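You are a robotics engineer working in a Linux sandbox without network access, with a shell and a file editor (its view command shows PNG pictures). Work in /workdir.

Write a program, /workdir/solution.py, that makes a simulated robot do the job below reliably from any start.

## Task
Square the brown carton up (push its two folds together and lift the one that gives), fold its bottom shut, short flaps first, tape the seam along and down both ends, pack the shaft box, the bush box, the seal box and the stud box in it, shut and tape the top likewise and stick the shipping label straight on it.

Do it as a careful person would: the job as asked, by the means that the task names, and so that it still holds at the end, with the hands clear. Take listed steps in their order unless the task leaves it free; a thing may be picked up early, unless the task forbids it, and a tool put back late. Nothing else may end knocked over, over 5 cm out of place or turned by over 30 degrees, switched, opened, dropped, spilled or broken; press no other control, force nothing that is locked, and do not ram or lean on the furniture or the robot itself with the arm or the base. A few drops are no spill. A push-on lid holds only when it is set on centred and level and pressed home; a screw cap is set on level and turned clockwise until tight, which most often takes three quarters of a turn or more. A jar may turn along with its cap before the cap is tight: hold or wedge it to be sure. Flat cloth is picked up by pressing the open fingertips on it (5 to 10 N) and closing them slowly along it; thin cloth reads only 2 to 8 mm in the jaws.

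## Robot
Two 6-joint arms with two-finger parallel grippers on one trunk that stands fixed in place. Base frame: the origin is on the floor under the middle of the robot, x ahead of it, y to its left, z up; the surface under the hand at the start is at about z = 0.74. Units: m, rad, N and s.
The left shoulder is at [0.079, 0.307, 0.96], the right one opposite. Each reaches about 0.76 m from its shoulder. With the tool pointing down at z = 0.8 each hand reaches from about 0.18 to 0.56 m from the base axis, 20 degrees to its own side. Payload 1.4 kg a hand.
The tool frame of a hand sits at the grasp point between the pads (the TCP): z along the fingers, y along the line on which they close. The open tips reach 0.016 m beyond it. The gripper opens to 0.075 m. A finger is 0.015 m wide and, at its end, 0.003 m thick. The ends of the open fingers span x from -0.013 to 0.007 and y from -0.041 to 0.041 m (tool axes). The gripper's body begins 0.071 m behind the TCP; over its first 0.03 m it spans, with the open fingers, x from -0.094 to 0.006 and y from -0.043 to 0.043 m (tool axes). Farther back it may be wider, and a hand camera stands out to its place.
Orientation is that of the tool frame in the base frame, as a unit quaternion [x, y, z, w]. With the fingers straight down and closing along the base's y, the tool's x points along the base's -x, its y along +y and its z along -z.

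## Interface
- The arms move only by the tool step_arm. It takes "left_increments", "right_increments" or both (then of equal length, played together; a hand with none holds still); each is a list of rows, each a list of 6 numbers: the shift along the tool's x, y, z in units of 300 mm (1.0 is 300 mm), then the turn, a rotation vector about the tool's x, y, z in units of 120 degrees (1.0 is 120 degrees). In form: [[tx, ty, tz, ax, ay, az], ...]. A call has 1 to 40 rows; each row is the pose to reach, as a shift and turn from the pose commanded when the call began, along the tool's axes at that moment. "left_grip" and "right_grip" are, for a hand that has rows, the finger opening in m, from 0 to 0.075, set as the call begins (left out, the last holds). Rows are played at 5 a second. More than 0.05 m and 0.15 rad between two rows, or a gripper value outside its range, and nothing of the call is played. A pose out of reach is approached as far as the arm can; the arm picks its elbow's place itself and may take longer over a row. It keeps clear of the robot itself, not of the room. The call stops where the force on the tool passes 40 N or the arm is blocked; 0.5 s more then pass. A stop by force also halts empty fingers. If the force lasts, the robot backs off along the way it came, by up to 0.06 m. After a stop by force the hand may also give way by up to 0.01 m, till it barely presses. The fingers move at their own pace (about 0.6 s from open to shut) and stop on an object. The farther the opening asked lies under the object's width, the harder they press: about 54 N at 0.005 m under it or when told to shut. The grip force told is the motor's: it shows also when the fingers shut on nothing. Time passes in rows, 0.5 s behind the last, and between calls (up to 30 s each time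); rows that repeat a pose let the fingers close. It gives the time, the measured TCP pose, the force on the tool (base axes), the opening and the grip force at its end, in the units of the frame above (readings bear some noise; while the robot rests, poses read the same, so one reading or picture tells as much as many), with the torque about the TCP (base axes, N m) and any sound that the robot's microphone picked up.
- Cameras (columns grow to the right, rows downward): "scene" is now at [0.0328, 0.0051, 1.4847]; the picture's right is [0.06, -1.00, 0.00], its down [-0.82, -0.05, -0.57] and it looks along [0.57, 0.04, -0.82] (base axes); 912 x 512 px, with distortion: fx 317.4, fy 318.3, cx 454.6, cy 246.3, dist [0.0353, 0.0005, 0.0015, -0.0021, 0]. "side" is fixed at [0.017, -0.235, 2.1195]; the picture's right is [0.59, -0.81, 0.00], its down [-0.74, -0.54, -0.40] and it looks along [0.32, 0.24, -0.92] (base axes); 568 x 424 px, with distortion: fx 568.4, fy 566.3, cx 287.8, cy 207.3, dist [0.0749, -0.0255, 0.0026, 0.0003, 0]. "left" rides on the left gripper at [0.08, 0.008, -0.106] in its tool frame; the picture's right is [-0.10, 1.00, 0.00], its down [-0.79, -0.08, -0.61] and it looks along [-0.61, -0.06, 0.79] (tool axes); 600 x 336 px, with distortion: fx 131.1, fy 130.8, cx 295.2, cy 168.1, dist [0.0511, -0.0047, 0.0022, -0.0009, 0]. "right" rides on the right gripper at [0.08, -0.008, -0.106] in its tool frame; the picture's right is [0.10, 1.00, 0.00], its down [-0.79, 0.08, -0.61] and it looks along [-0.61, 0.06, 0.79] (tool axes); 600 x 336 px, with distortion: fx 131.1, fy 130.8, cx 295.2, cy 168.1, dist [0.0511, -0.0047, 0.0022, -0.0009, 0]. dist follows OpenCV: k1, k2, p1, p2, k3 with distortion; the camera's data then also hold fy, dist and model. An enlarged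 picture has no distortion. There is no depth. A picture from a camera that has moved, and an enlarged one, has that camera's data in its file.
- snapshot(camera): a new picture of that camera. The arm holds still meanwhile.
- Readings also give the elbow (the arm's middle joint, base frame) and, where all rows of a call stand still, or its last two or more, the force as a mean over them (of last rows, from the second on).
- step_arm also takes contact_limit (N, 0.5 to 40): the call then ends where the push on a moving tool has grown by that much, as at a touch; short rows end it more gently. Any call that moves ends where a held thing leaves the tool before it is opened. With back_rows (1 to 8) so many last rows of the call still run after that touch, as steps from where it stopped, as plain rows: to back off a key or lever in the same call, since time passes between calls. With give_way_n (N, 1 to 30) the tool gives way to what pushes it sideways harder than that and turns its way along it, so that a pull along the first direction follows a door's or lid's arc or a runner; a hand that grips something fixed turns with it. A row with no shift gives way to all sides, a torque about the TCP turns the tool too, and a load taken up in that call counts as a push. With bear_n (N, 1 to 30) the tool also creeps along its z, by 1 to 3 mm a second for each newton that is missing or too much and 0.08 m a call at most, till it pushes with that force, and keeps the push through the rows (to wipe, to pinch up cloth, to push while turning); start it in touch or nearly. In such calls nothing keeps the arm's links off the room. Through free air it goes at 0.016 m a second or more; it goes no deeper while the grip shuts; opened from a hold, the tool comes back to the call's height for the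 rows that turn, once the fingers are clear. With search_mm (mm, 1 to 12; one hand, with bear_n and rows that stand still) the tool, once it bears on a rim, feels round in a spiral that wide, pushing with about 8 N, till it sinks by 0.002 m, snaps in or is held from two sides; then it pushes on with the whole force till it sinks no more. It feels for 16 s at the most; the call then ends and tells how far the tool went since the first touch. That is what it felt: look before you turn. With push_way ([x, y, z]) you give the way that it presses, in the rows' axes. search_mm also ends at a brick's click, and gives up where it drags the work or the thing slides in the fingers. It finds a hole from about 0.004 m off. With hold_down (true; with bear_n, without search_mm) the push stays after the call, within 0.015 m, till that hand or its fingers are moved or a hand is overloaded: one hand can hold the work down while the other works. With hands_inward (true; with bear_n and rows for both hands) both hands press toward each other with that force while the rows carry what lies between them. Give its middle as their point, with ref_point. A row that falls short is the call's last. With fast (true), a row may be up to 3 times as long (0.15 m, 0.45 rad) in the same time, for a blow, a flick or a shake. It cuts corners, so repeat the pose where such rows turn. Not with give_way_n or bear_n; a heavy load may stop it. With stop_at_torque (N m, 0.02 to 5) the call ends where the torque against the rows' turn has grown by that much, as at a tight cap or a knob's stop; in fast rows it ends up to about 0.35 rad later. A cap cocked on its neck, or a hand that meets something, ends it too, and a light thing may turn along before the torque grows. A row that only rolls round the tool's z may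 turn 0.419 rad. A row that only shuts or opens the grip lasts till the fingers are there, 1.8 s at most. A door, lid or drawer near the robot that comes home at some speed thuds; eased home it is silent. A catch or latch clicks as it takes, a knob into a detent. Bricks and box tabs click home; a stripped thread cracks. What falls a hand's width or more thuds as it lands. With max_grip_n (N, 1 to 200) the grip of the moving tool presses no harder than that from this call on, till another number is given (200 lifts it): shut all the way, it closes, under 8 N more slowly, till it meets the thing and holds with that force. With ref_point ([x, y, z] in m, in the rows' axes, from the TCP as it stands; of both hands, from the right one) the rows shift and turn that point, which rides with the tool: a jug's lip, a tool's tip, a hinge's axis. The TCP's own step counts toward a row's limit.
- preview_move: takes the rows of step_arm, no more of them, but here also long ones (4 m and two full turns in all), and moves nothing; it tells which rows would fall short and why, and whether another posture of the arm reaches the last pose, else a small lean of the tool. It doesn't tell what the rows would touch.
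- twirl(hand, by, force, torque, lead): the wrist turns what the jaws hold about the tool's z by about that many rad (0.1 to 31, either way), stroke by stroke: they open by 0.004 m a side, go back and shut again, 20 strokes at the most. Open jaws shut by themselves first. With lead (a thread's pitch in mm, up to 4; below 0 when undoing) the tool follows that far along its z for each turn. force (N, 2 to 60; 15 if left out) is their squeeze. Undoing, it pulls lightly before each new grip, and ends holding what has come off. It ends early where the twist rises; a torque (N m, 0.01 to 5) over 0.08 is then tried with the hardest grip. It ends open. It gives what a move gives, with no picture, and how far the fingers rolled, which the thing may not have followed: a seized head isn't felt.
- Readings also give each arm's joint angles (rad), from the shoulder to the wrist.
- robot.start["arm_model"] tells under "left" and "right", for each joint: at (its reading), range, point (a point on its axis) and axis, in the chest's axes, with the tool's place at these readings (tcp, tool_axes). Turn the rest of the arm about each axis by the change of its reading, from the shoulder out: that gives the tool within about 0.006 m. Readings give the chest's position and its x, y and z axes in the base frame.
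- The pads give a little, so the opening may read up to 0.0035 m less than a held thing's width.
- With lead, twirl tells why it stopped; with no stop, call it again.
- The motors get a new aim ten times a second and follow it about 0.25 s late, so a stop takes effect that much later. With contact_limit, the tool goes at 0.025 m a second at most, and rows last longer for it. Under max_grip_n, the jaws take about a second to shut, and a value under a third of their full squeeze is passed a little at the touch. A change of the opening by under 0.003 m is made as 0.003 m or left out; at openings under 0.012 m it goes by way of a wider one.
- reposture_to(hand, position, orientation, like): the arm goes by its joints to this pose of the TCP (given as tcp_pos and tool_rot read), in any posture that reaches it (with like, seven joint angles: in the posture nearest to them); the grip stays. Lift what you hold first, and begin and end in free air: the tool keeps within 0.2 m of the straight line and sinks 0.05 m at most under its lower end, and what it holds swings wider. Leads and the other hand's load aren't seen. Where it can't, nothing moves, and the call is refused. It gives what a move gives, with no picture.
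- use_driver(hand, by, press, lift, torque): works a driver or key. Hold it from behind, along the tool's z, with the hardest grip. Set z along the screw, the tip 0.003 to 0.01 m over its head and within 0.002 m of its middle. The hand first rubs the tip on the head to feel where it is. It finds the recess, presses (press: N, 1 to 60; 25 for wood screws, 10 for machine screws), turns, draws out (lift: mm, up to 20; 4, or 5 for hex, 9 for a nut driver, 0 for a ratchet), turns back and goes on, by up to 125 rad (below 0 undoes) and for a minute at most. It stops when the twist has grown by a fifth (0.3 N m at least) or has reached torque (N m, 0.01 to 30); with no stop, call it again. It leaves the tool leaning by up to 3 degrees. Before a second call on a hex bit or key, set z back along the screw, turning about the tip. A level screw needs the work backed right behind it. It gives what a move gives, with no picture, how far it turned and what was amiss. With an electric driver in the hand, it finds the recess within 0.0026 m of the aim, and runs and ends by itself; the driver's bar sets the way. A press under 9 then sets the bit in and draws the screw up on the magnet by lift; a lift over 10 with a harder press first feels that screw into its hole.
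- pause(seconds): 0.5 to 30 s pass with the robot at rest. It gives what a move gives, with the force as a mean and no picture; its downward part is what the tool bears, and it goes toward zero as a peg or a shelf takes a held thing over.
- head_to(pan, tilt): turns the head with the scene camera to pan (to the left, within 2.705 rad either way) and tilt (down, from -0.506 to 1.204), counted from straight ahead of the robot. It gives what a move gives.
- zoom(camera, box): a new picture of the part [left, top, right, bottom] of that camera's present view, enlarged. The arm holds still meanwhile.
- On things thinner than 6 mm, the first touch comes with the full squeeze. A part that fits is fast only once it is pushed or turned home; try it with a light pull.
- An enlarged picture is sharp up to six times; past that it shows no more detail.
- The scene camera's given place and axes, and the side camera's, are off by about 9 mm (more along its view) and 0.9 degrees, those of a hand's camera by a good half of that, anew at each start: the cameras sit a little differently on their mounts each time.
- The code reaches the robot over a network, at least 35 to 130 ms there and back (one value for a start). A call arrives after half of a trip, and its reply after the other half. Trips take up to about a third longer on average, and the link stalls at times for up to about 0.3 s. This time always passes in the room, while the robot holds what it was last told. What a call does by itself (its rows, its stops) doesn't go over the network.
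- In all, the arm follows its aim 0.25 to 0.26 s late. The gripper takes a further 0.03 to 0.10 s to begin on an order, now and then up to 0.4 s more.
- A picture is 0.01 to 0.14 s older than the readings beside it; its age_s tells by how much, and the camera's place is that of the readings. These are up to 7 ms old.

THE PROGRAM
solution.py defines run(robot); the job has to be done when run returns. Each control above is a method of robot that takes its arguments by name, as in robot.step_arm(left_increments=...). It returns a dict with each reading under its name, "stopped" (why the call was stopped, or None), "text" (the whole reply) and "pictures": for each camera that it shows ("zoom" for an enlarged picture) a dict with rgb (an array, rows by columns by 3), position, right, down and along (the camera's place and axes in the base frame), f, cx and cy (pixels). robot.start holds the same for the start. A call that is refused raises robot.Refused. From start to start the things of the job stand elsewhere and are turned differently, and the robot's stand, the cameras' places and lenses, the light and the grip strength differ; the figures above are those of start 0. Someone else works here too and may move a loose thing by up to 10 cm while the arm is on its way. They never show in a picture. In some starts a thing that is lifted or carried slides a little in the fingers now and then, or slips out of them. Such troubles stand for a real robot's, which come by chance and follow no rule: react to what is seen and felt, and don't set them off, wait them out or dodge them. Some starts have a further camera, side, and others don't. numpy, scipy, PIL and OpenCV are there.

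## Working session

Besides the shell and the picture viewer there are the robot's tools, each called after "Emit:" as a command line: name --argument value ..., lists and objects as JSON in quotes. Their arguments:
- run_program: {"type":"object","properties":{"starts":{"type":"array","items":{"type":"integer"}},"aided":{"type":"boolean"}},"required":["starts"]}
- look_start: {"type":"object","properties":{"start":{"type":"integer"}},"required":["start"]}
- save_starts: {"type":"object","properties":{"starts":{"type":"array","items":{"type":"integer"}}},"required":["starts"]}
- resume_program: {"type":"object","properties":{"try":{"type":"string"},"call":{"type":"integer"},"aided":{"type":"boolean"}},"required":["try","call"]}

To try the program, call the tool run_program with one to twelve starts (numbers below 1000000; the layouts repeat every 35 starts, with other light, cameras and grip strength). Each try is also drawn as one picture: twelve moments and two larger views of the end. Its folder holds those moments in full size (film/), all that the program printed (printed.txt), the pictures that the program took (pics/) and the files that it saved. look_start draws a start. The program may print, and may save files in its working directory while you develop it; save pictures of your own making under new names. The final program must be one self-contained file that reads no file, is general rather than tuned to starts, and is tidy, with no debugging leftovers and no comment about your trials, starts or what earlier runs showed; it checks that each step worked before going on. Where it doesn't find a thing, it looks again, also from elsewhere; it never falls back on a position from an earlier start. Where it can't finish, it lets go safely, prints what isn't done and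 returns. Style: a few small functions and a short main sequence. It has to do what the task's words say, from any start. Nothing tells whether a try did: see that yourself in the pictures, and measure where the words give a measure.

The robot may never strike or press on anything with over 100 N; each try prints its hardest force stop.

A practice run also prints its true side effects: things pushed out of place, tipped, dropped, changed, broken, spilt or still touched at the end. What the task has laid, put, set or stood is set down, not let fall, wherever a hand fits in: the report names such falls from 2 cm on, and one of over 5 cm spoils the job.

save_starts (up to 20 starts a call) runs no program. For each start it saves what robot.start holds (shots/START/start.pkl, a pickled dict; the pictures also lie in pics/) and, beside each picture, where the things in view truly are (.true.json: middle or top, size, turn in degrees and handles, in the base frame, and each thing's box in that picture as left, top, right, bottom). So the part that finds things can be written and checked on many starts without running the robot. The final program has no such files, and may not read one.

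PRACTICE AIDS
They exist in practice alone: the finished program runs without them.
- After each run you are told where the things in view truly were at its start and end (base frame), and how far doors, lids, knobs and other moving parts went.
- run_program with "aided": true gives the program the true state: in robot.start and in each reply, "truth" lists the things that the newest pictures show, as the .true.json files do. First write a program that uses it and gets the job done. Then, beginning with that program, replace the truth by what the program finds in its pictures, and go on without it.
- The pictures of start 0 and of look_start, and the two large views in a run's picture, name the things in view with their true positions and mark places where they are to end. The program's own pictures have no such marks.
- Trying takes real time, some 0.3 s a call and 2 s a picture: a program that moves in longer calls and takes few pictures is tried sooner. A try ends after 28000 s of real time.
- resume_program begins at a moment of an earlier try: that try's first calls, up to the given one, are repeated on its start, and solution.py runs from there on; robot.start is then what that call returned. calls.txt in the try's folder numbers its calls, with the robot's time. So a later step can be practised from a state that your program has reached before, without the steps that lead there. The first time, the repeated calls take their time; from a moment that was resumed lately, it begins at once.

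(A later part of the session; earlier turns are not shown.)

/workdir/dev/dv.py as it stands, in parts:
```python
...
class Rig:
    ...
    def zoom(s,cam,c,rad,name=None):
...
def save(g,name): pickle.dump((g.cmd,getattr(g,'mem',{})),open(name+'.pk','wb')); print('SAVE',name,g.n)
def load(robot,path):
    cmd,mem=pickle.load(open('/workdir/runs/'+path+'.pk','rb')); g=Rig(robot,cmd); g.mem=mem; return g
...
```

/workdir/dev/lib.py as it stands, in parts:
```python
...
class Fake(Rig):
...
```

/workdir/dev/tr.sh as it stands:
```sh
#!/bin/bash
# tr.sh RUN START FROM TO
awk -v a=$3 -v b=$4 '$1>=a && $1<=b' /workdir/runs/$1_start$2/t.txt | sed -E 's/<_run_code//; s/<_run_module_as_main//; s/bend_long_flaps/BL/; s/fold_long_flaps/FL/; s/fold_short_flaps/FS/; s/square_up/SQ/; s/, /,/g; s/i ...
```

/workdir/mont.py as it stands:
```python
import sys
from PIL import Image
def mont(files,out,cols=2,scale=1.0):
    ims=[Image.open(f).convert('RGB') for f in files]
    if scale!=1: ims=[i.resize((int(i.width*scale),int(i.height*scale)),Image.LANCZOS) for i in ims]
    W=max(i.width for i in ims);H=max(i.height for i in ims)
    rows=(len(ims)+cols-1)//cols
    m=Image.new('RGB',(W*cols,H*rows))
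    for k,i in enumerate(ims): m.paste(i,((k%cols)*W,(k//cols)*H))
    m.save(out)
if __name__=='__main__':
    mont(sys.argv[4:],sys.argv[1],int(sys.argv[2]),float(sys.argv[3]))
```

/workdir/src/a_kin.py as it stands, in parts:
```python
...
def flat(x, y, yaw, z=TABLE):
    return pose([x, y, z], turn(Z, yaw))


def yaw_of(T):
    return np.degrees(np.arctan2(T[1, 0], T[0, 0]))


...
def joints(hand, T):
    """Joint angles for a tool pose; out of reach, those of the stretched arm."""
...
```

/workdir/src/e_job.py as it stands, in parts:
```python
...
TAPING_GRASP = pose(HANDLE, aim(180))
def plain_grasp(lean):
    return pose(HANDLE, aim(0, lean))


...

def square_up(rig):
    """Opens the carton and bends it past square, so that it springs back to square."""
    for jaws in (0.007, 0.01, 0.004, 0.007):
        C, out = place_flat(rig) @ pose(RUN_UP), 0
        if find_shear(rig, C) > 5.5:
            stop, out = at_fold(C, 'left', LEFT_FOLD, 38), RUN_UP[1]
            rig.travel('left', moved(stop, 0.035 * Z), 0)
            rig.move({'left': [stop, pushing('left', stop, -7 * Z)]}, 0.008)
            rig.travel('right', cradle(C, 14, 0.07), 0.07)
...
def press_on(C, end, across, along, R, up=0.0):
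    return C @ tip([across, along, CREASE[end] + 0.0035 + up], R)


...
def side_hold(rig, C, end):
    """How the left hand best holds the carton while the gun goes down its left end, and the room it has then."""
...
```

View /workdir/v/a.png

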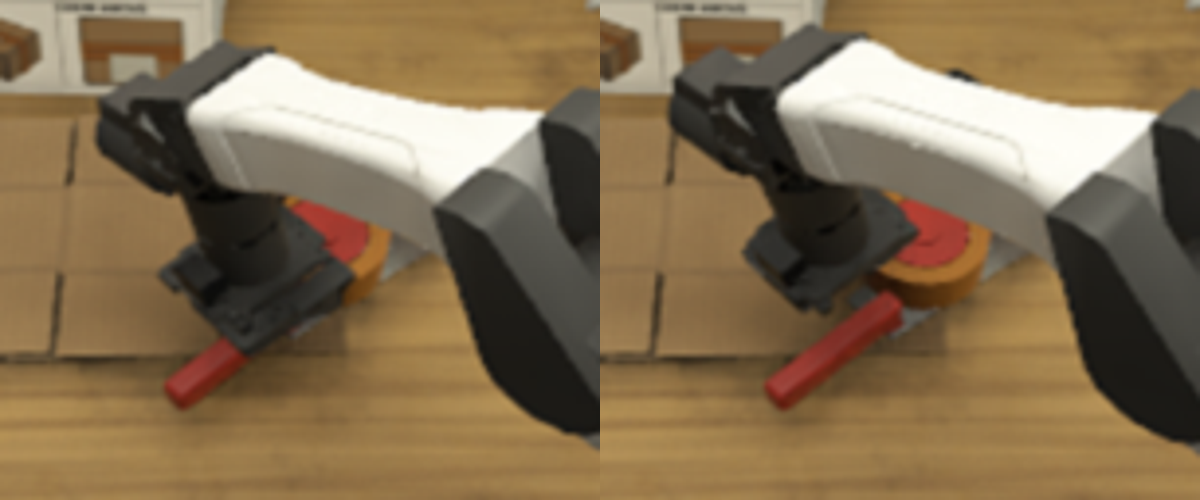

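```bash
cd /workdir && cat dev/lib.py; python3 - <<'E'
exec(open('/workdir/dev/lib.py').read())
for yaw in (-46,-56):
  T=flat(0.448,-0.008,yaw,0.744)
  print(joints('right',T@TAPING_GRASP), joints('right',T@plain_grasp(0)), (T@TAPING_GRASP)[:3,3],(T@TAPING_GRASP)[:3,0])
E
for s in 19 7 8 1 26 4 14 12 24; do echo "-- $s"; grep -E 'take_gun|set_down<(ready|park)' runs/078_start$s/t.txt | grep -vE '^[0-9]+ [0-9]+ (travel|shift<set)' | head -14 | sed -E 's/C\[[^R]*R/R/; s/, /,/g; s/<take_gun//; s/<ready_gun//' | awk '{printf "%s | ", substr($0, index($0,$3)) } END {print ""}' | sed -E 's/R\[-?[0-9]+,-?[0-9]+,/z/g; s/red \[[0-9]+,-?[0-9]+,/gun /g' | cut -c1-620; done
```

```text
import glob, json, pickle, sys
import numpy as np
from PIL import Image
for f in sorted(glob.glob('/workdir/src/*.py')):
    if 'e_job' in f and 'survey' not in globals(): survey=None
    exec(open(f).read())
np.set_printoptions(precision=3, suppress=True, linewidth=200)
log=print
def pic(f):
    c=json.load(open(f[:-4]+'.json')); c['rgb']=np.array(Image.open(f).convert('RGB')); return c
class Fake(Rig):
    def __init__(s):
        s.blocks={}; s.places={}; s.load={h:np.zeros((0,4)) for h in HANDS}; s.now={'left_opening':0.075,'right_opening':0.075}
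[ 0.842  0.958  1.271  0.912  0.    -1.497] [0.653 0.965 1.257 0.919 0.    1.456] [0.401 0.016 0.769] [ 0.695 -0.719  0.   ]
[ 0.843  1.029  1.133  0.98   0.    -1.322] [0.66  0.969 1.25  0.923 0.    1.637] [0.406 0.024 0.769] [ 0.559 -0.829  0.   ]
-- 19
track<pick z51]F[0,0,-1]o52    | track<pick z19]F[0,0,-9]o52    | grip<pick z16]F[0,0,-6]o22 gun 769]/-12/0   | shift<pick z42]F[2,-1,6]o22 gun 790]/-12/3   | track<set_down z32]F[1,-1,3]o22 gun 784]/-53/1   | track<set_down z33]F[1,-1,5]o22 gun 785]/-53/1   | set_down<_run_code z26]F[1,1,-5]o22 gun 780]/-53/1   | track<pick z57]F[1,0,-3]o52    | track<pick z12]F[0,0,-2]o52    | grip<pick z11]F[0,0,-1]o22 gun 779]/-56/2   | shift<pick z36]F[0,0,5]o22 gun 801]/-56/4   | track<set_down<park_gun z18]F[-1,0,2]o22 gun 781]/177/5   | track<set_down<park_gun z17]F[-1,0,4]o22 gun 780]/177/4   | set_down<park_gun z7]F[0,-
-- 7
track<pick z51]F[0,0,-1]o52    | track<pick z21]F[0,-1,-7]o52    | grip<pick z18]F[1,0,-6]o22    | shift<pick z38]F[2,0,7]o22 gun 784]/1/4   | track<set_down z32]F[1,0,2]o22 gun 781]/-61/3   | track<set_down z35]F[1,0,2]o22 gun 784]/-61/2   | set_down<_run_code z29]F[0,1,-7]o22 gun 779]/-61/2   | track<pick z54]F[0,0,-1]o52    | track<pick z13]F[0,0,0]o52    | grip<pick z12]F[0,0,0]o22    | shift<pick z37]F[0,0,6]o22 gun 800]/-63/3   | track<set_down<park_gun z11]F[0,0,3]o22 gun 775]/-91/3   | track<set_down<park_gun z15]F[1,0,5]o22 gun 778]/-91/4   | set_down<park_gun z5]F[1,0,0]o22 gun 771]/-91/1   | 
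-- 8
track<pick z50]F[0,0,-1]o52    | track<pick z20]F[0,0,-6]o52    | grip<pick z16]F[0,0,-4]o22 gun 769]/0/0   | shift<pick z37]F[2,0,6]o22 gun 785]/0/3   | track<set_down z31]F[1,0,2]o22 gun 782]/-43/0   | track<set_down z32]F[1,0,3]o22 gun 783]/-43/1   | set_down<_run_code z27]F[0,1,-4]o22 gun 780]/-43/2   | track<pick z56]F[0,0,-1]o52    | track<pick z16]F[0,0,-1]o52    | grip<pick z16]F[0,0,-1]o22 gun 779]/-45/2   | shift<pick z35]F[0,0,6]o22 gun 794]/-45/3   | track<set_down<park_gun z21]F[-1,-1,1]o22 gun 778]/178/5   | track<set_down<park_gun z20]F[-1,-1,3]o22 gun 777]/177/4   | set_down<park_gun z12]F[0,-1,-2
-- 1
track<pick z51]F[0,0,-1]o52    | track<pick z18]F[0,0,-4]o52    | grip<pick z19]F[0,0,-4]o22    | shift<pick z34]F[2,0,7]o22 gun 779]/7/4   | track<set_down z32]F[1,-1,2]o22 gun 781]/-70/3   | track<set_down z33]F[1,-1,4]o22 gun 783]/-70/3   | set_down<_run_code z29]F[1,1,-7]o22 gun 780]/-70/3   | track<pick z56]F[0,0,-2]o52    | track<pick z12]F[0,0,-1]o52    | grip<pick z11]F[0,0,-1]o22    | shift<pick z37]F[1,0,5]o22 gun 801]/-70/4   | track<set_down<park_gun z24]F[1,1,0]o22 gun 783]/75/8   | track<set_down<park_gun z21]F[0,1,1]o22 gun 780]/75/6   | set_down<park_gun z10]F[0,0,-1]o22 gun 773]/75/4   | 
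-- 26
track<pick z52]F[0,0,-1]o52    | track<pick z22]F[1,0,-6]o52    | grip<pick z20]F[1,0,-5]o22 gun 769]/0/0   | shift<pick z34]F[2,0,7]o22 gun 778]/0/3   | track<set_down z35]F[1,0,0]o22 gun 780]/-52/3   | track<set_down z35]F[1,0,0]o22 gun 780]/-52/2   | set_down<_run_code z34]F[1,2,-7]o22    | track<pick z56]F[0,0,-1]o52    | track<pick z16]F[0,0,-3]o52    | grip<pick z16]F[0,0,-2]o22    | shift<pick z34]F[0,0,6]o22 gun 793]/-56/3   | track<set_down<park_gun z16]F[-1,-1,2]o22 gun 776]/-167/4   | track<set_down<park_gun z19]F[-1,0,4]o22 gun 779]/-168/3   | set_down<park_gun z8]F[0,0,0]o22 gun 770]/-167/1   | 
-- 4
track<pick z52]F[0,0,-2]o52    | track<pick z20]F[0,0,-8]o52    | grip<pick z17]F[0,0,-7]o22 gun 769]/6/0   | shift<pick z42]F[2,0,6]o22 gun 789]/6/3   | track<set_down z33]F[1,0,1]o22 gun 783]/-60/4   | track<set_down z33]F[1,-1,3]o22    | set_down<_run_code z32]F[2,2,-10]o22    | track<pick z55]F[0,0,-1]o52    | track<pick z15]F[0,0,-3]o52    | grip<pick z16]F[1,0,-3]o22    | shift<pick z41]F[0,0,6]o22 gun 800]/-61/4   | track<set_down<park_gun z19]F[-1,0,2]o22 gun 778]/165/4   | track<set_down<park_gun z20]F[-1,0,3]o22 gun 778]/165/3   | set_down<park_gun z9]F[0,-1,-1]o22 gun 771]/165/2   | 
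-- 14
track<pick z52]F[0,0,-2]o52    | track<pick z25]F[0,1,-10]o52    | grip<pick z21]F[1,0,-8]o22    | shift<pick z43]F[2,1,7]o22 gun 785]/-5/4   | track<set_down z40]F[0,1,-2]o22 gun 787]/-39/6   | track<set_down z40]F[1,2,-4]o22    | set_down<_run_code z39]F[0,3,-8]o22    | track<pick z62]F[0,0,-1]o52    | track<pick z18]F[0,0,-1]o52    | grip<pick z20]F[0,0,-2]o22 gun 782]/-39/1   | shift<pick z35]F[0,0,7]o22 gun 793]/-39/5   | track<set_down<park_gun z17]F[-1,-1,3]o22 gun 776]/-179/2   | track<set_down<park_gun z18]F[-1,-1,5]o22 gun 777]/-179/1   | set_down<park_gun z8]F[0,0,0]o22 gun 769]/-179/0   | 
-- 12
track<pick z51]F[0,0,-1]o52    | track<pick z23]F[1,0,-7]o52    | grip<pick z23]F[0,0,-7]o22 gun 770]/-11/2   | shift<pick z42]F[2,0,7]o22 gun 784]/-11/3   | track<set_down z38]F[0,0,-1]o22 gun 781]/-52/2   | track<set_down z38]F[0,0,-2]o22    | set_down<_run_code z38]F[1,2,-9]o22    | track<pick z56]F[0,0,-1]o52    | track<pick z23]F[1,0,-6]o52    | grip<pick z23]F[1,0,-6]o22 gun 780]/-58/2   | shift<pick z42]F[0,0,7]o22 gun 795]/-58/4   | track<set_down<park_gun z17]F[-1,0,3]o22 gun 777]/-167/5   | track<set_down<park_gun z22]F[-1,0,4]o22 gun 781]/-168/4   | set_down<park_gun z12]F[0,0,-2]o22 gun 773]/-168/4   
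-- 24
track<pick z49]F[0,0,0]o52    | track<pick z13]F[0,0,-4]o52    | grip<pick z12]F[0,0,-3]o22 gun 769]/6/0   | shift<pick z40]F[2,0,6]o22 gun 792]/5/3   | track<set_down z31]F[1,0,2]o22 gun 786]/-46/6   | track<set_down z31]F[1,0,5]o22 gun 787]/-46/6   | set_down<_run_code z27]F[0,2,-6]o22 gun 785]/-46/6   | track<pick z57]F[0,0,-2]o52    | track<pick z53]F[6,1,-25]o52 gun 784]/-45/5   | grip<pick z50]F[5,1,-22]o0 gun 784]/-54/5   | shift<pick z83]F[-1,1,1]o0 gun 780]/-53/2   | pick z49]F[5,1,-20]o0 gun 784]/-55/5   | grip<pick z43]F[2,0,-15]o75 gun 784]/-88/4   | shift<pick z95]F[-1,0,1]o75 gun 780]/-90/2   | 
```

```bash
cd /workdir && cat > solution.py <<'E'
from PIL import Image
import numpy as np
def run(robot):
    s=robot.start
    print({k:v for k,v in s.items() if k.startswith('right')})
    for cam in ('right','side'):
        try: Image.fromarray(robot.snapshot(camera=cam)['pictures'][cam]['rgb']).save(cam+'.png')
        except Exception as e: print(e)
    Image.fromarray(robot.zoom(camera='scene',box=[370,130,570,245])['pictures']['zoom']['rgb']).save('z.png')
E
```

```text
(no output)
```

Emit:
resume_program --try "078_start34" --call 42

```text
start 34: the program ran to its end; ended at 45 s after 3 calls; force stops 0; side effects: sp gun is still touched; picture: runs/079_start34/film.png
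truly, at the start (base frame, m): shaft box middle [0.573, 0.582, 0.765], turned 147.0 degrees; brown carton inside top [0.473, 0.244, 0.828], turned -88.0 degrees; bush box middle [0.428, 0.486, 0.757], turned -124.0 degrees; seal box middle [0.309, 0.415, 0.753], turned -13.0 degrees; stud box middle [0.33, 0.513, 0.754], turned 50.0 degrees; shipping label middle [0.47, -0.333, 0.815], turned -62.0 degrees; brown carton back bottom flap middle [0.428, 0.073, 0.752], turned to 0.0 degrees (shut 90.0, open 0.0); brown carton right bottom flap middle [0.433, 0.038, 0.745], turned to -0.0 degrees (shut 90.0, open 0.0); red tape gun middle [0.394, -0.146, 0.769], turned 0.0 degrees; brown carton back wall middle [0.522, 0.075, 0.752], turned to 178.0 degrees (shut 90.0, open 0.0); brown carton front bottom flap middle [0.423, 0.243, 0.742], turned to 0.0 degrees (shut 90.0, open 0.0); brown carton left bottom flap middle [0.426, 0.278, 0.749], turned to 0.0 degrees (shut 90.0, open 0.0); brown carton back top flap middle [0.616, 0.078, 0.752], turned to 0.0 degrees (shut 90.0, open 0.0); brown carton left wall middle [0.516, 0.28, 0.749], turned to 2.0 degrees (shut 90.0, open 0.0); label feeder middle [0.493, -0.321, 0.777], turned -62.0 degrees
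truly, at the end (base frame, m): brown carton middle [0.517, 0.245, 0.746], turned -88.0 degrees; shaft box middle [0.573, 0.582, 0.765], turned 147.0 degrees; brown carton inside top [0.473, 0.241, 0.833], turned -88.0 degrees; bush box middle [0.428, 0.486, 0.757], turned -124.0 degrees; seal box middle [0.309, 0.415, 0.753], turned -13.0 degrees; stud box middle [0.33, 0.513, 0.754], turned 50.0 degrees; shipping label middle [0.47, -0.333, 0.815], turned -62.0 degrees; red tape gun middle [0.448, -0.008, 0.778], turned -46.0 degrees; brown carton right bottom flap middle [0.433, 0.038, 0.742], turned to 0.0 degrees (shut 90.0, open 0.0); brown carton back bottom flap middle [0.428, 0.073, 0.75], turned to 0.4 degrees (shut 90.0, open 0.0); brown carton back wall middle [0.522, 0.075, 0.75], turned to 178.0 degrees (shut 90.0, open 0.0); brown carton back top flap middle [0.616, 0.078, 0.75], turned to 0.0 degrees (shut 90.0, open 0.0); brown carton front bottom flap middle [0.423, 0.243, 0.746], turned to 0.1 degrees (shut 90.0, open 0.0); brown carton left bottom flap middle [0.426, 0.278, 0.754], turned to 0.0 degrees (shut 90.0, open 0.0); label feeder middle [0.493, -0.321, 0.777], turned -62.0 degrees; brown carton left wall middle [0.516, 0.28, 0.754], turned to 2.0 degrees (shut 90.0, open 0.0)
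truly, parts that move: brown carton back bottom flap turns from 90 (shut) to 0 (open) degrees: 0 at the start, 0 to 0.4 on the way, 0.4 at the end; brown carton right bottom flap turns from 90 (shut) to 0 (open) degrees: -0 at the start, -0 to -0 on the way, 0 at the end; brown carton back wall turns from 90 (shut) to 0 (open) degrees: 178 at the start, 178 to 178 on the way, 178 at the end; brown carton front bottom flap turns from 90 (shut) to 0 (open) degrees: 0 at the start, 0 to 0.1 on the way, 0.1 at the end; brown carton left bottom flap turns from 90 (shut) to 0 (open) degrees: 0 at the start, 0 to 0 on the way, 0 at the end; brown carton back top flap turns from 90 (shut) to 0 (open) degrees: 0 at the start, 0 to 0 on the way, 0 at the end; brown carton left wall turns from 90 (shut) to 0 (open) degrees: 2 at the start, 2 to 2 on the way, 2 at the end; brown carton front top flap turns from 90 (shut) to 0 (open) degrees: 0 at the start, 0 to 0 on the way, -0 at the end
{'right_tcp_pos': [0.4109, 0.0144, 0.8246], 'right_tool_rot': [0.916, -0.399, 0.038, -0.008], 'right_ft_force': [-1.5, 0.7, 22.2], 'right_ft_torque': [0.15, -0.07, 0.0], 'right_opening': 0.0511, 'right_gripper_force': 0.0, 'right_joint angles': [0.846, 0.864, 0.0, 1.227, 1.012, 1.637, -1.473], 'right_elbow': [0.206, -0.1349, 1.131], "right joints allow a turn about the tool's z of": [3.665, -0.524]}
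```

```bash
cd /workdir && ls runs/079_start34/*.png; python3 mont.py v/a.png 2 0.8 runs/079_start34/z.png runs/079_start34/right.png
```

```text
runs/079_start34/film.png
runs/079_start34/right.png
runs/079_start34/side.png
runs/079_start34/z.png
```

View /workdir/v/a.png

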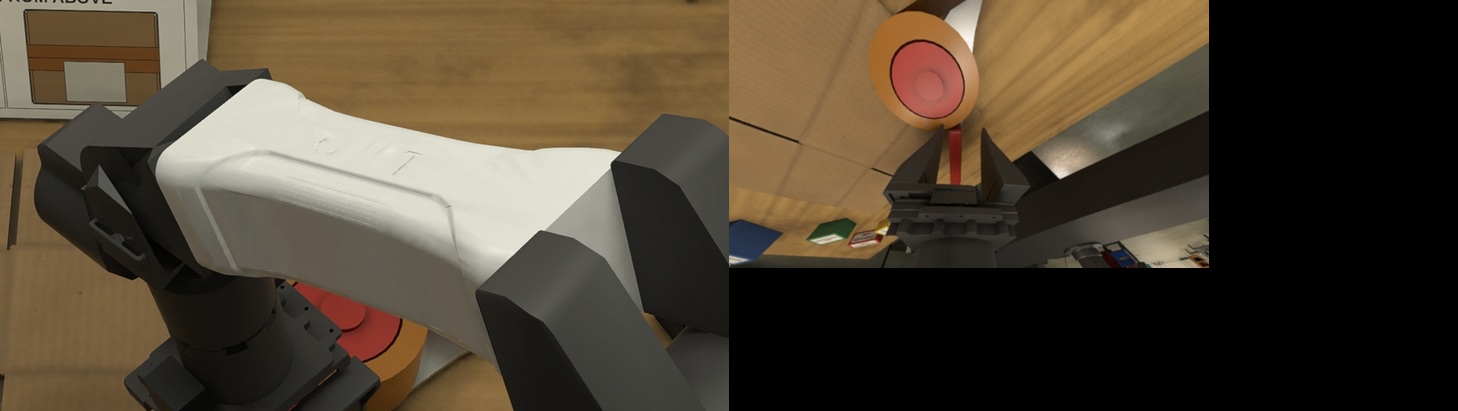

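```bash
cd /workdir && sed -n '/== 3/,$p' runs/078_start12/o.txt | cut -c1-150 | grep -v '^  File\|^    '; dev/tr.sh 078 12 95 200 175 | grep -v travel
```

```text
== 3 squaring the carton: call 95 t 152 cpu 11 real 778
carton flat [0.369 0.151] 0.746 10.4 
shaft box [0.497, 0.512, 0.765] 154.0 0
bush box [0.287, 0.563, 0.757] 4.0 0
seal box [0.383, 0.562, 0.753] 154.0 0
stud box [0.241, 0.468, 0.754] -80.0 0
carton flat [0.369 0.151] 0.746 10.4 
hover -0.0036099025766973564 -0.001599999999999933 0.7349849601550786
crack 12.3 -7.6
crack 28.3 -10.4
crack 40.2 -20.6
crack 6.8 -3.6
cracked True 6.8
lift 14 24.8 [-0.004  0.02   0.023] [-0.001 -0.002 -0.003] 0.357
lift 22 30.3 [-0.003  0.02   0.017] [-0.002 -0.001 -0.004] 0.354
  STOP 114 stopped in row 2 (right hand): the held thing left the tool; the commanded pose is now the measured  []
lift 30 24.6 [-0.002  0.016  0.015] [-0.003 -0.001 -0.005] 0.353
lift 45 27.2 [0.002 0.002 0.008] [-0.003  0.    -0.005] 0.352
lift 75 30.0 [ 0.018 -0.022  0.008] [-0.002  0.011 -0.005] 0.35
lift 105 33.4 [ 0.046 -0.05   0.031] [ 0.009  0.035 -0.009] 0.345
  STOP 119 stopped in row 4 (right hand): the force on the tool passed its limit at 44 N (the readings are from []
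  STOP 120 stopped in row 10 (right hand): the force on the tool passed its limit at 40 N (the readings are fro []
lift 120 17.2 [ 0.092 -0.027  0.077] [-0.016  0.023 -0.008] 0.336
  STOP 122 stopped in row 3 (right hand): the arm was blocked; the commanded pose is now the measured one []
  STOP 123 stopped in row 13 (right hand): the arm was blocked (hand on something outside); the commanded pose  []
lift 130 18.5 [ 0.098 -0.028  0.093] [-0.03   0.029 -0.008] 0.337
  STOP 126 stopped in row 14 (right hand): the held thing left the tool; the commanded pose is now the measured []
square 14.9
Traceback (most recent call last):
<run_path>.Trouble: the carton is not square

100 161 track<meet_folds<crack_open C[385,67,748]/10/90 bw=178 L[0,224,14]F[0,-1,-2]o0 R[1,-225,16]F[0,1,-1]o6
101 162 meet_folds<crack_open<SQ C[385,67,748]/10/90 bw=178 L[0,228,-5]F[0,-1,-6]o0 R[-1,-227,-3]F[0,0,-2]o6
102 163 track<meet_folds<crack_open C[385,67,748]/10/90 bw=178 R[-1,-223,-2]F[0,1,0]o6
103 164 track<meet_folds<crack_open C[385,67,748]/10/90 bw=178 R[1,-210,-3]F[0,1,0]o6
104 167 meet_folds<crack_open<SQ C[384,78,748]/10/90 bw=178 L[-5,208,-4]F[0,-6,-1]o0 R[-3,-193,6]F[0,7,-1]o6
105 170 press_folds<crack_open<SQ C[383,81,763]/10/90 bw=168 L[-5,203,-3]F[0,-16,-4]o0 R[-3,-188,37]F[-1,18,0]o7
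106 172 press_folds<crack_open<SQ C[381,90,785]/10/90 bw=152 L[-3,197,-4]F[0,-6,-2]o0 R[-4,-185,81]F[0,5,1]o6
107 173 press_folds<crack_open<SQ C[379,99,799]/10/90 bw=140 L[-3,187,-4]F[0,-4,-1]o0 R[-3,-176,111]F[0,3,0]o6
108 176 press_folds<crack_open<SQ C[383,79,755]/10/90 bw=173 L[-2,209,-4]F[0,-1,0]o0 R[-1,-182,69]F[0,1,0]o6
109 177 crack_open<SQ C[383,79,755]/10/90 bw=173 L[-2,210,-3]F[0,1,2]o0 R[-1,-197,62]F[0,0,0]o70
110 179 SQ C[383,79,755]/10/90 bw=173 R[-2,-165,29]F[0,0,1]o70
111 181 grip<SQ C[382,82,764]/10/90 bw=168 R[-1,-170,29]F[0,0,1]o29
112 182 lift_fold<SQ C[382,89,780]/10/90 bw=155 L[-3,199,-3]F[0,-12,-4]o0 R[-2,-153,60]F[0,12,-4]o29
113 184 lift_fold<SQ C[382,93,787]/10/90 bw=150 L[-4,196,-4]F[0,-8,-2]o0 R[-1,-149,76]F[-1,7,-3]o29
114 186 lift_fold<SQ C[382,94,801]/10/90 bw=158 L[-4,197,-5]F[0,-7,-2]o0 R[-1,-148,97]F[0,7,-4]o28   stopped in row 2 (right hand): the held thing left the tool; the comma
115 187 lift_fold<SQ C[382,95,800]/10/90 bw=155 L[-5,194,-5]F[0,-6,-2]o0 R[-1,-145,94]F[0,5,-3]o29
116 188 lift_fold<SQ C[381,100,814]/10/90 bw=153 L[-5,189,-5]F[0,-4,-1]o0 R[0,-140,121]F[0,7,-3]o29
117 191 lift_fold<SQ C[386,125,836]/11/89 bw=150 L[-11,177,-5]F[1,-8,-4]o0 R[2,-129,164]F[0,14,-7]o30
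118 193 lift_fold<SQ C[399,159,848]/13/89 bw=147 L[-9,167,-9]F[-1,-17,-9]o0 R[1,-118,187]F[2,25,-16]o32
119 194 lift_fold<SQ C[403,164,851]/13/90 bw=162 L[-9,175,-7]F[0,-23,-12]o0 R[2,-126,190]F[8,39,-26]o27 shaf[500,514,765]/152/0  stopped in row 4 (right hand): the force on th
120 197 lift_fold<SQ C[442,187,874]/27/90 bw=164 L[-46,163,-7]F[-2,-18,-9]o0 R[4,-99,225]F[2,22,-17]o26   stopped in row 10 (right hand): the force on the tool passed its limi
121 200 lift_fold<SQ C[438,183,873]/26/90 bw=163 L[-45,160,-8]F[-1,-16,-8]o0 R[-6,-86,218]F[3,22,-17]o28
122 202 lift_fold<SQ C[440,190,876]/26/90 bw=167 L[-54,163,-7]F[-1,-20,-10]o0 R[0,-94,228]F[11,30,-23]o26   stopped in row 3 (right hand): the arm was blocked; the commanded p
123 205 lift_fold<SQ C[442,200,872]/26/90 bw=163 L[-67,165,-7]F[-1,-24,-12]o0 R[1,-96,220]F[6,26,-20]o28   stopped in row 13 (right hand): the arm was blocked (hand on somethi
124 208 lift_fold<SQ C[440,199,874]/25/90 bw=162 L[-65,158,-8]F[0,-21,-10]o0 R[-4,-84,218]F[5,24,-20]o29
125 239 SQ C[439,203,879]/25/87 bw=163 L[-65,153,-8]F[0,-21,-10]o0 R[-3,-83,226]F[5,23,-20]o29
126 243 SQ C[428,134,861]/8/90 bw=165 R[-38,-96,187]F[-3,-7,3]o28   stopped in row 14 (right hand): the held thing left the tool; the comm
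127 244 SQ C[420,129,855]/6/90 bw=165 R[-42,-108,182]F[1,-1,2]o28
128 245 SQ C[421,129,855]/6/90 bw=165 L[-63,197,8]F[1,-3,-2]o0
129 247 shift<SQ C[421,129,855]/6/90 bw=165 L[-68,229,70]F[1,-1,-1]o0
```

```bash
cd /workdir && for r in 078 076; do for d in runs/${r}_start*; do echo "${d##*/}: $(grep -E '^(lift|cracked|square)' $d/o.txt | sed -E 's/\[[^]]*\]//g; s/lift //; s/ +/ /g; s/ 0\.([0-9]+)$/ s\1/' | tr '\n' '|' | cut -c1-260)"; done; done | grep cracked; grep -h STOP runs/078_start{4,14}/o.txt | sed -E 's/STOP [0-9]+//; s/row [0-9]+//; s/[0-9.]+/N/g' | sort | uniq -c; grep STOP runs/078_start4/o.txt | awk '{printf "%s ", $2}'; echo; grep STOP runs/078_start14/o.txt | awk '{printf "%s ", $2}'; grep '^==' runs/078_start{4,14}/o.txt | cut -c1-100
```

```text
078_start1: cracked True 25.6|14 11.9 s406|22 19.0 s405|30 29.0 s4|45 53.0 s372|75 83.5 s317|105 110.9 s248|120 124.5 s209|130 135.0 s187|square 93.7|
078_start12: cracked True 6.8|14 24.8 s357|22 30.3 s354|30 24.6 s353|45 27.2 s352|75 30.0 s35|105 33.4 s345|120 17.2 s336|130 18.5 s337|square 14.9|
078_start14: cracked True 27.2|14 12.2 s409|22 20.3 s406|30 29.9 s4|45 52.2 s374|75 81.8 s321|105 109.0 s253|120 122.5 s216|130 134.2 s192|square 93.6|
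078_start19: cracked True 27.3|14 14.2 s408|22 21.9 s406|30 33.0 s397|45 59.1 s364|75 83.7 s317|105 110.6 s249|120 123.8 s212|130 134.3 s189|square 93.3|
078_start26: cracked True 27.9|14 21.6 s398|22 28.4 s395|30 38.9 s385|45 57.1 s361|75 82.3 s314|105 108.7 s248|120 122.0 s212|130 129.9 s191|square 84.7|
078_start4: cracked True 28.1|14 12.6 s408|22 22.7 s405|30 32.9 s397|45 56.6 s367|75 82.8 s318|105 110.2 s25|120 123.5 s213|130 134.9 s19|square 93.7|
078_start7: cracked True 6.7|14 19.2 s369|22 25.0 s367|30 33.8 s361|45 39.1 s351|75 46.5 s343|105 106.1 s246|120 120.8 s209|130 129.4 s189|square 83.4|
078_start8: cracked True 27.9|14 17.0 s408|22 25.3 s405|30 36.7 s396|45 58.5 s367|75 83.3 s32|105 111.2 s25|120 124.3 s213|130 134.5 s191|square 93.4|
076_start0: cracked True 8.4|14 23.1 s361|22 27.8 s36|30 34.6 s356|45 36.2 s355|75 41.3 s349|105 54.0 s331|120 120.5 s216|130 133.6 s19|square 92.9|
076_start10: cracked True 7.7|14 15.2 s364|22 20.2 s364|30 29.3 s36|45 42.6 s349|75 58.7 s329|105 104.1 s251|120 121.1 s212|130 135.0 s186|square 93.6|
076_start13: cracked True 7.9|14 12.5 s376|22 19.7 s374|30 27.5 s371|45 43.1 s357|75 61.5 s334|105 107.8 s25|120 123.4 s211|130 135.0 s189|square 93.6|
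076_start14: cracked True 13.4|14 2.0 s37|22 2.0 s372|30 2.1 s373|45 9.5 s372|
076_start19: cracked True 7.7|14 14.4 s375|22 20.5 s374|30 27.9 s37|45 43.4 s356|75 67.5 s324|105 108.1 s248|120 123.3 s21|130 133.6 s189|square 93.8|
076_start2: cracked True 10.1|14 23.1 s362|22 28.5 s361|30 36.1 s356|45 40.0 s352|75 49.1 s341|105 106.8 s245|120 121.9 s207|130 132.3 s186|square 89.1|
076_start25: cracked True 6.5|14 15.9 s367|22 22.8 s366|30 29.8 s362|45 43.4 s35|75 55.5 s334|105 106.2 s25|120 121.5 s214|130 135.0 s19|square 93.6|
076_start26: cracked True 6.9|14 18.1 s367|22 24.5 s365|30 32.0 s36|45 42.7 s35|75 54.5 s336|105 107.1 s245|120 122.5 s207|130 131.8 s187|square 88.8|
076_start3: cracked True 8.2|14 21.7 s361|22 27.8 s36|30 34.7 s354|45 38.8 s351|75 44.4 s345|105 106.5 s245|120 121.3 s209|130 133.7 s185|square 92.9|
076_start5: cracked True 8.2|14 18.1 s368|22 23.6 s367|30 32.1 s361|45 44.8 s349|75 54.9 s336|105 106.9 s245|120 122.7 s206|130 135.0 s185|square 93.6|
      1    None [" (row N: the arm can't take that pose from this posture; short by N m and N rad)"]
     60    None [' (row N: the arm would meet the other arm; short by N m and N rad)']
      2    stopped in  (left hand): the held thing left the tool; the commanded pose is now the measured o []
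      1    stopped in  (right hand): the held thing left the tool; the commanded pose is now the measured  []
187 201 238 262 376 378 379 380 382 383 384 386 387 388 390 391 392 394 395 396 398 399 400 402 403 404 406 407 408 410 411 412 422 423 424 426 
302 303 305 306 307 309 310 311 313 314 315 317 318 319 321 322 323 325 326 327 329 330 331 333 343 345 346 347 runs/078_start4/o.txt:== 0 looking over the table: call 0 t 0 cpu 0 real 0
runs/078_start4/o.txt:== 1 readying the tape gun: call 26 t 17 cpu 1 real 104
runs/078_start4/o.txt:== 2 clearing the table: call 50 t 58 cpu 2 real 334
runs/078_start4/o.txt:== 3 squaring the carton: call 107 t 168 cpu 13 real 854
runs/078_start4/o.txt:== 4 turning it bottom up: call 138 t 249 cpu 14 real 1359
runs/078_start4/o.txt:== 5 folding the short bottom flaps: call 148 t 270 cpu 15 real 1474
runs/078_start4/o.txt:== 6 folding the long bottom flaps: call 173 t 330 cpu 16 real 1735
runs/078_start4/o.txt:== 7 taping the bottom: call 313 t 481 cpu 18 real 2461
runs/078_start4/o.txt:== 8 turning it upright: call 431 t 592 cpu 21 real 3120
runs/078_start14/o.txt:== 0 looking over the table: call 0 t 0 cpu 0 real 0
runs/078_start14/o.txt:== 1 readying the tape gun: call 26 t 18 cpu 1 real 111
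runs/078_start14/o.txt:== 2 clearing the table: call 50 t 63 cpu 2 real 360
runs/078_start14/o.txt:== 3 squaring the carton: call 84 t 136 cpu 13 real 728
runs/078_start14/o.txt:== 4 turning it bottom up: call 115 t 216 cpu 14 real 1206
runs/078_start14/o.txt:== 5 folding the short bottom flaps: call 125 t 238 cpu 15 real 1339
runs/078_start14/o.txt:== 6 folding the long bottom flaps: call 150 t 300 cpu 15 real 1670
runs/078_start14/o.txt:== 7 taping the bottom: call 239 t 400 cpu 17 real 2080
runs/078_start14/o.txt:== 8 turning it upright: call 352 t 512 cpu 19 real 2703
```

```bash
cd /workdir && grep -E 'square_up|crack' runs/078_start19/t.txt | grep -v travel | sed -E 's/<_run_code//; s/<_run_module_as_main//; s/square_up/SQ/; s/, /,/g; s/insist<//' | cut -c1-130 | sed -n 5,30p;  grep -E 'square_up|crack' runs/078_start7/t.txt | grep -v travel | sed -E 's/<_run_code//; s/<_run_module_as_main//; s/square_up/SQ/; s/, /,/g; s/insist<//' | cut -c1-130 | sed -n 8,22p
```

```text
80 120 meet_folds<crack_open<SQ C[417,-11,748]/12/90 bw=178 L[-9,204,0]F[0,-8,-4]o0 R[0,-204,10]F[0,9,0]o5   
81 123 press_folds<crack_open<SQ C[416,-10,758]/12/90 bw=171 L[-1,201,1]F[0,-18,-7]o0 R[-1,-200,32]F[0,20,0]o5   
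82 125 press_folds<crack_open<SQ C[415,-1,782]/12/90 bw=153 L[-1,194,0]F[0,-8,-4]o0 R[-1,-196,80]F[0,8,-1]o6   
83 126 press_folds<crack_open<SQ C[413,10,799]/12/90 bw=140 L[-1,183,0]F[0,-6,-4]o0 R[0,-186,113]F[0,6,-1]o6   
84 129 press_folds<crack_open<SQ C[415,-4,778]/12/90 bw=157 L[0,198,0]F[-1,-3,-3]o0 R[1,-200,69]F[0,3,-1]o6   
85 130 crack_open<SQ C[416,-1,784]/12/90 bw=153 L[-1,196,0]F[-1,-1,0]o0 R[-1,-221,59]F[0,2,0]o70   
86 132 SQ C[420,-1,768]/14/90 bw=164 R[-2,-226,28]F[1,11,-4]o69   
87 134 grip<SQ C[421,-2,759]/13/90 bw=170 R[-1,-212,24]F[0,8,-1]o27   
88 136 lift_fold<SQ C[420,6,766]/13/90 bw=166 L[-2,199,0]F[0,-18,-10]o0 R[-2,-207,38]F[0,22,-4]o26   
89 137 lift_fold<SQ C[420,11,776]/13/90 bw=158 L[-2,196,0]F[0,-16,-10]o0 R[-1,-205,59]F[0,18,-4]o27   
90 138 lift_fold<SQ C[418,19,790]/13/90 bw=147 L[-3,189,0]F[0,-15,-9]o0 R[-1,-199,87]F[0,15,-6]o27   
91 139 lift_fold<SQ C[412,46,817]/13/90 bw=121 L[-3,161,0]F[0,-13,-9]o0 R[0,-175,138]F[-1,7,-7]o28   
93 142 lift_fold<SQ C[404,77,830]/13/90 bw=96 L[-3,129,0]F[0,-11,-8]o0 R[-9,-142,163]F[0,2,-2]o28   
94 144 lift_fold<SQ C[398,108,826]/11/89 bw=69 L[-7,90,-1]F[0,-7,-4]o0 R[-9,-103,157]F[0,2,-1]o28   
95 146 lift_fold<SQ C[395,124,818]/12/89 bw=56 L[-6,73,-1]F[0,-6,-4]o0 R[-11,-86,140]F[0,2,-1]o28   
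96 147 lift_fold<SQ C[392,128,811]/10/90 bw=46 L[-5,69,-1]F[0,-6,-4]o0 R[-6,-75,121]F[0,3,-2]o28   
97 177 SQ C[391,128,810]/10/90 bw=45 L[-5,68,-1]F[0,-6,-4]o0 R[-6,-75,121]F[0,2,-2]o28   
98 181 SQ C[400,76,828]/10/90 bw=87 R[0,-155,187]F[0,-1,1]o28   
99 182 SQ C[400,76,828]/10/90 bw=87 L[-9,146,5]F[0,0,0]o0   
100 184 shift<SQ C[400,76,828]/10/90 bw=87 L[-11,175,64]F[0,1,1]o0   
134 197 press_folds<crack_open<SQ C[465,-28,797]/5/90 bw=142 L[-3,185,1]F[0,-6,-4]o0 R[-1,-180,111]F[0,4,0]o6   
135 199 press_folds<crack_open<SQ C[466,-42,775]/5/90 bw=159 L[-2,199,1]F[0,-4,-3]o0 R[-1,-194,67]F[0,1,0]o6   
136 200 crack_open<SQ C[466,-47,755]/5/90 bw=173 L[-3,205,1]F[0,-1,-1]o0 R[2,-204,61]F[0,-1,0]o70   
137 203 SQ C[466,-47,755]/5/90 bw=173 R[-1,-173,28]F[0,0,1]o70   
138 204 grip<SQ C[466,-46,760]/5/90 bw=170 R[-2,-178,27]F[0,1,1]o28   
139 206 lift_fold<SQ C[467,-40,773]/5/90 bw=161 L[-5,197,1]F[0,-14,-7]o0 R[-2,-169,51]F[0,15,-4]o27   
140 207 lift_fold<SQ C[467,-37,780]/5/90 bw=155 L[-4,195,1]F[0,-11,-6]o0 R[-2,-166,67]F[0,11,-3]o27   
141 208 lift_fold<SQ C[467,-30,791]/6/90 bw=146 L[-1,189,1]F[0,-9,-5]o0 R[-3,-161,89]F[0,7,-3]o27   
142 210 lift_fold<SQ C[465,-21,809]/5/90 bw=141 L[-2,180,1]F[0,-6,-5]o0 R[-2,-150,122]F[0,6,-3]o30   
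144 212 lift_fold<SQ C[475,-6,830]/5/89 bw=134 L[-15,167,1]F[0,-5,-4]o0 R[-2,-136,161]F[0,13,-6]o32   
145 215 lift_fold<SQ C[463,54,828]/4/89 bw=81 L[-7,108,2]F[1,-6,-5]o0 R[-4,-102,164]F[1,8,-5]o27   stopped in row 7 (right hand): 
146 216 lift_fold<SQ C[465,64,825]/5/90 bw=74 L[-9,96,1]F[0,-5,-4]o0 R[-11,-93,159]F[0,1,-2]o27   
147 218 lift_fold<SQ C[463,82,816]/5/90 bw=59 L[-8,77,2]F[0,-5,-4]o0 R[-11,-77,143]F[0,1,-2]o27   
148 219 lift_fold<SQ C[462,91,812]/5/90 bw=51 L[-8,69,2]F[0,-4,-4]o0 R[-12,-69,130]F[0,3,-3]o27   
149 249 SQ C[462,91,810]/5/90 bw=50 L[-8,69,2]F[0,-4,-4]o0 R[-13,-69,129]F[0,2,-3]o27   
```

```bash
cd /workdir && for s in 4 14; do sed -n '/== 7/,/== 8/p' runs/078_start$s/o.txt | sed -E 's/ read \[[^]]*\]//; s/, /,/g; s/  +/ /g; s/\[ /[/g; s/\. / /g; s/ pull.*//; s/None \[. \(row [0-9]+: the arm would//' | sed -n '17,200p' | awk '/STOP/{s=$0; next} {print $0, s; s=""}' | cut -c1-150 | head -24; done; python3 - <<'E'
exec(open('/workdir/dev/lib.py').read())
for s in (4,14,19,7,8,1,26):
    st=pickle.loads(pickle.load(open(f'/workdir/runs/078_start{s}/steps.pk','rb'))[7]); rig=Fake(); rig.__dict__.update(st)
    C=rig.places['carton']; room,h=side_hold(rig,C,'bottom'); print(s,C[:2,3],round(yaw_of(C)),round(room,3),h[:2],h[2][:,2], joints('left',press_on(C,'bottom',*h)))
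E
```

```text
roll (-0.109,0.0125,-3) (0,-7) true [-14,-102,10] box [1,1] est [-3 -103 11.] 
roll (-0.08,0.0125,-6) (0,-7) true [0,-87,11] box [1,1] est [7 -87 11.] 
roll (-0.05,0.0125,-10) (0,-7) true [-6,-55,11] box [1,1] est [3 -56 11.] 
roll (-0.02,0.0125,-15) (0,-7) true [-5,-27,11] box [1,1] est [2 -22 11.] 
hold 0.002053246378900367 [-1.077 0.48 -13.48 ] bbf=90 bw=92 fbf=90 lbf=101 lw=88 rbf=101 
carton bottom shut [0.45 -0.003] 0.876 50.0 bbf=90 bw=92 fbf=90 lbf=101 lw=88 rbf=101 
roll (0.02,0.0125,-28) (0,-7) true [-4,10,11] box [0,0] est [-2 15 10.] 
roll (0.05,0.0125,-40) (0,-7) true [-2,44,11] box [0,0] est [-3 47 9.] 
roll (0.08,0.0125,-48) (0,-7) true [-2,78,10] box [0,0] est [-2 78 9.] 
roll (0.09,0.0125,-48) (0,-7) true [-1,88,10] box [0,0] est [-0 89 9.] 
roll (0.09,0.0125,-48) (0,-7) true [2,86,12] box [0,0] est [1 91 12.] 
roll (0.113,0.0125,-48) (0,-7) true [1,111,12] box [0,0] est [1 111 13.] 
roll (0.152,0.018,-48) (0,0) true [-14,135,-9] box [0,0] est [-17 136 -4.] 
roll (0.152,0.018,-48) (0,0) true [-15,135,-9] box [0,0] est [-18 136 -4.]  STOP 380 None ['row 1 (row 1: the arm would meet the other arm; short by 0
roll (0.152,0.018,-48) (0,0) true [-15,135,-9] box [0,0] est [-18 136 -4.]  STOP 386 None ['row 1 (row 1: the arm would meet the other arm; short by 0
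roll (0.15,-0.013,-48) (0,0) true [-15,135,-9] box [0,1] est [-18 136 -4.]  STOP 391 None ['row 1 (row 1: the arm would meet the other arm; short by 0
roll (0.15,-0.013,-48) (0,0) true [-15,135,-9] box [0,1] est [-18 136 -4.]  STOP 396 None ['row 1 (row 1: the arm would meet the other arm; short by 0
roll (0.15,-0.013,-48) (0,0) true [-15,134,-7] box [0,0] est [-18 136 -3.]  STOP 402 None ['row 1 (row 1: the arm would meet the other arm; short by 0
roll (0.1365,-0.013,-48) (-7,0) true [-15,134,-7] box [0,0] est [-18 136 -3.]  STOP 407 None ['row 1 (row 1: the arm would meet the other arm; short b
roll (0.1365,np.float64(-0.003269801654834592),-48) (-7,0) true [-15,134,-7] box [0,0] est [-18 136 -3.]  STOP 412 None ['row 1 (row 1: the arm would 
roll (0.1365,-0.04,-48) (-7,0) true [43,146,-27] box [0,0] est [35 142 -20.] 
roll (0.1365,-0.04,-48) (-7,0) true [22,136,-38] box [0,0] est [14 129 -31.] 
roll (0.1365,-0.064,-48) (-7,0) true [16,133,-59] box [0,0] est [7 129 -56.] 
roll (0.1365,-0.064,-48) (-7,0) true [14,135,-67] box [0,0] est [5 129 -60.] 
roll (-0.109,0.0125,-3) (0,-7) true [-11,-103,10] box [0,3] est [-6 -105 3.] 
roll (-0.109,0.0125,-3) (0,-7) true [-4,-106,11] box [0,3] est [-2 -107 12.] 
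roll (-0.08,0.0125,-6) (0,-7) true [5,-93,12] box [0,3] est [5 -89 12.] 
roll (-0.05,0.0125,-10) (0,-7) true [-1,-61,11] box [0,3] est [2 -54 13.] 
roll (-0.02,0.0125,-15) (0,-7) true [-4,-30,12] box [0,3] est [0 -22 13.] 
hold -0.0028681991539837273 [-0.992 0.13 -12.367] bbf=90 btf=2 bw=92 fbf=90 lbf=94 lw=88 rbf=101 
carton bottom shut [0.455 0.023] 0.876 49.3 bbf=90 btf=2 bw=92 fbf=90 lbf=94 lw=88 rbf=101 
roll (0.02,0.0125,-28) (0,-7) true [-3,13,12] box [0,0] est [-1 21 12.] 
roll (0.05,0.0125,-40) (0,-7) true [-2,45,11] box [0,0] est [-3 50 10.] 
roll (0.08,0.0125,-48) (0,-7) true [0,77,11] box [0,0] est [-0 79 9.] 
roll (0.09,0.0125,-48) (0,-7) true [0,88,11] box [0,0] est [-1 89 9.] 
roll (0.09,0.0125,-48) (0,-7) true [3,89,10] box [0,0] est [1 91 12.] 
roll (0.113,0.0125,-48) (0,-7) true [2,110,11] box [0,0] est [1 112 12.] 
roll (0.152,0.018,-48) (0,0) true [-14,128,9] box [0,1] est [-11 132 12.]  STOP 306 None ['row 1 (row 1: the arm would meet the other arm; short by 0.
roll (0.152,0.018,-48) (0,0) true [-11,128,9] box [0,1] est [-11 132 12.]  STOP 311 None ['row 1 (row 1: the arm would meet the other arm; short by 0.
roll (0.152,0.018,-48) (0,0) true [-11,128,9] box [0,1] est [-11 132 12.]  STOP 317 None ['row 1 (row 1: the arm would meet the other arm; short by 0.
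roll (0.15,-0.013,-48) (0,0) true [-11,128,9] box [0,1] est [-11 132 12.]  STOP 322 None ['row 1 (row 1: the arm would meet the other arm; short by 0.
roll (0.15,-0.013,-48) (0,0) true [-11,128,9] box [0,1] est [-10 132 12.]  STOP 327 None ['row 1 (row 1: the arm would meet the other arm; short by 0.
roll (0.15,-0.013,-48) (0,0) true [-11,128,9] box [0,1] est [-10 132 13.]  STOP 333 None ['row 1 (row 1: the arm would meet the other arm; short by 0.
roll (0.1365,-0.013,-48) (-7,0) true [30,135,0] box [0,1] est [29 135 3.] 
roll (0.1365,np.float64(0.0037444725236103205),-48) (-7,0) true [20,136,-1] box [0,1] est [17 133 4.] 
roll (0.1365,-0.04,-48) (-7,0) true [7,137,-40] box [0,1] est [3 131 -36.] 
roll (0.1365,-0.04,-48) (-7,0) true [3,136,-43] box [0,1] est [2 131 -39.] 
roll (0.1365,-0.064,-48) (-7,0) true [3,135,-66] box [0,1] est [2 131 -63.] 
4 [ 0.448 -0.006] 51 0.015 (0.066, 0.08) [-0.34  -0.423 -0.84 ] [-0.322  0.425  1.503  0.897 -0.486  0.195]
14 [0.46  0.024] 49 -0.009 (0.066, 0.08) [-0.34  -0.423 -0.84 ] [-0.239  0.478  1.419  0.989 -0.519  0.324]
19 [ 0.422 -0.033] 51 0.032 (0.066, 0.08) [-0.34  -0.423 -0.84 ] [-0.409  0.355  1.605  0.821 -0.455  0.099]
7 [ 0.454 -0.041] 59 0.044 (0.066, 0.08) [-0.453 -0.259 -0.853] [-0.39   0.589  1.266  1.073 -0.51   0.035]
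8 [ 0.416 -0.023] 48 0.019 (0.066, 0.08) [-0.34  -0.423 -0.84 ] [-0.382  0.366  1.585  0.87  -0.483  0.188]
1 [ 0.476 -0.025] 56 0.032 (0.066, 0.08) [-0.417 -0.348 -0.84 ] [-0.365  0.559  1.29   1.009 -0.506  0.423]
26 [ 0.416 -0.032] 50 0.031 (0.066, 0.08) [-0.34  -0.423 -0.84 ] [-0.41   0.348  1.614  0.827 -0.461  0.117]
```

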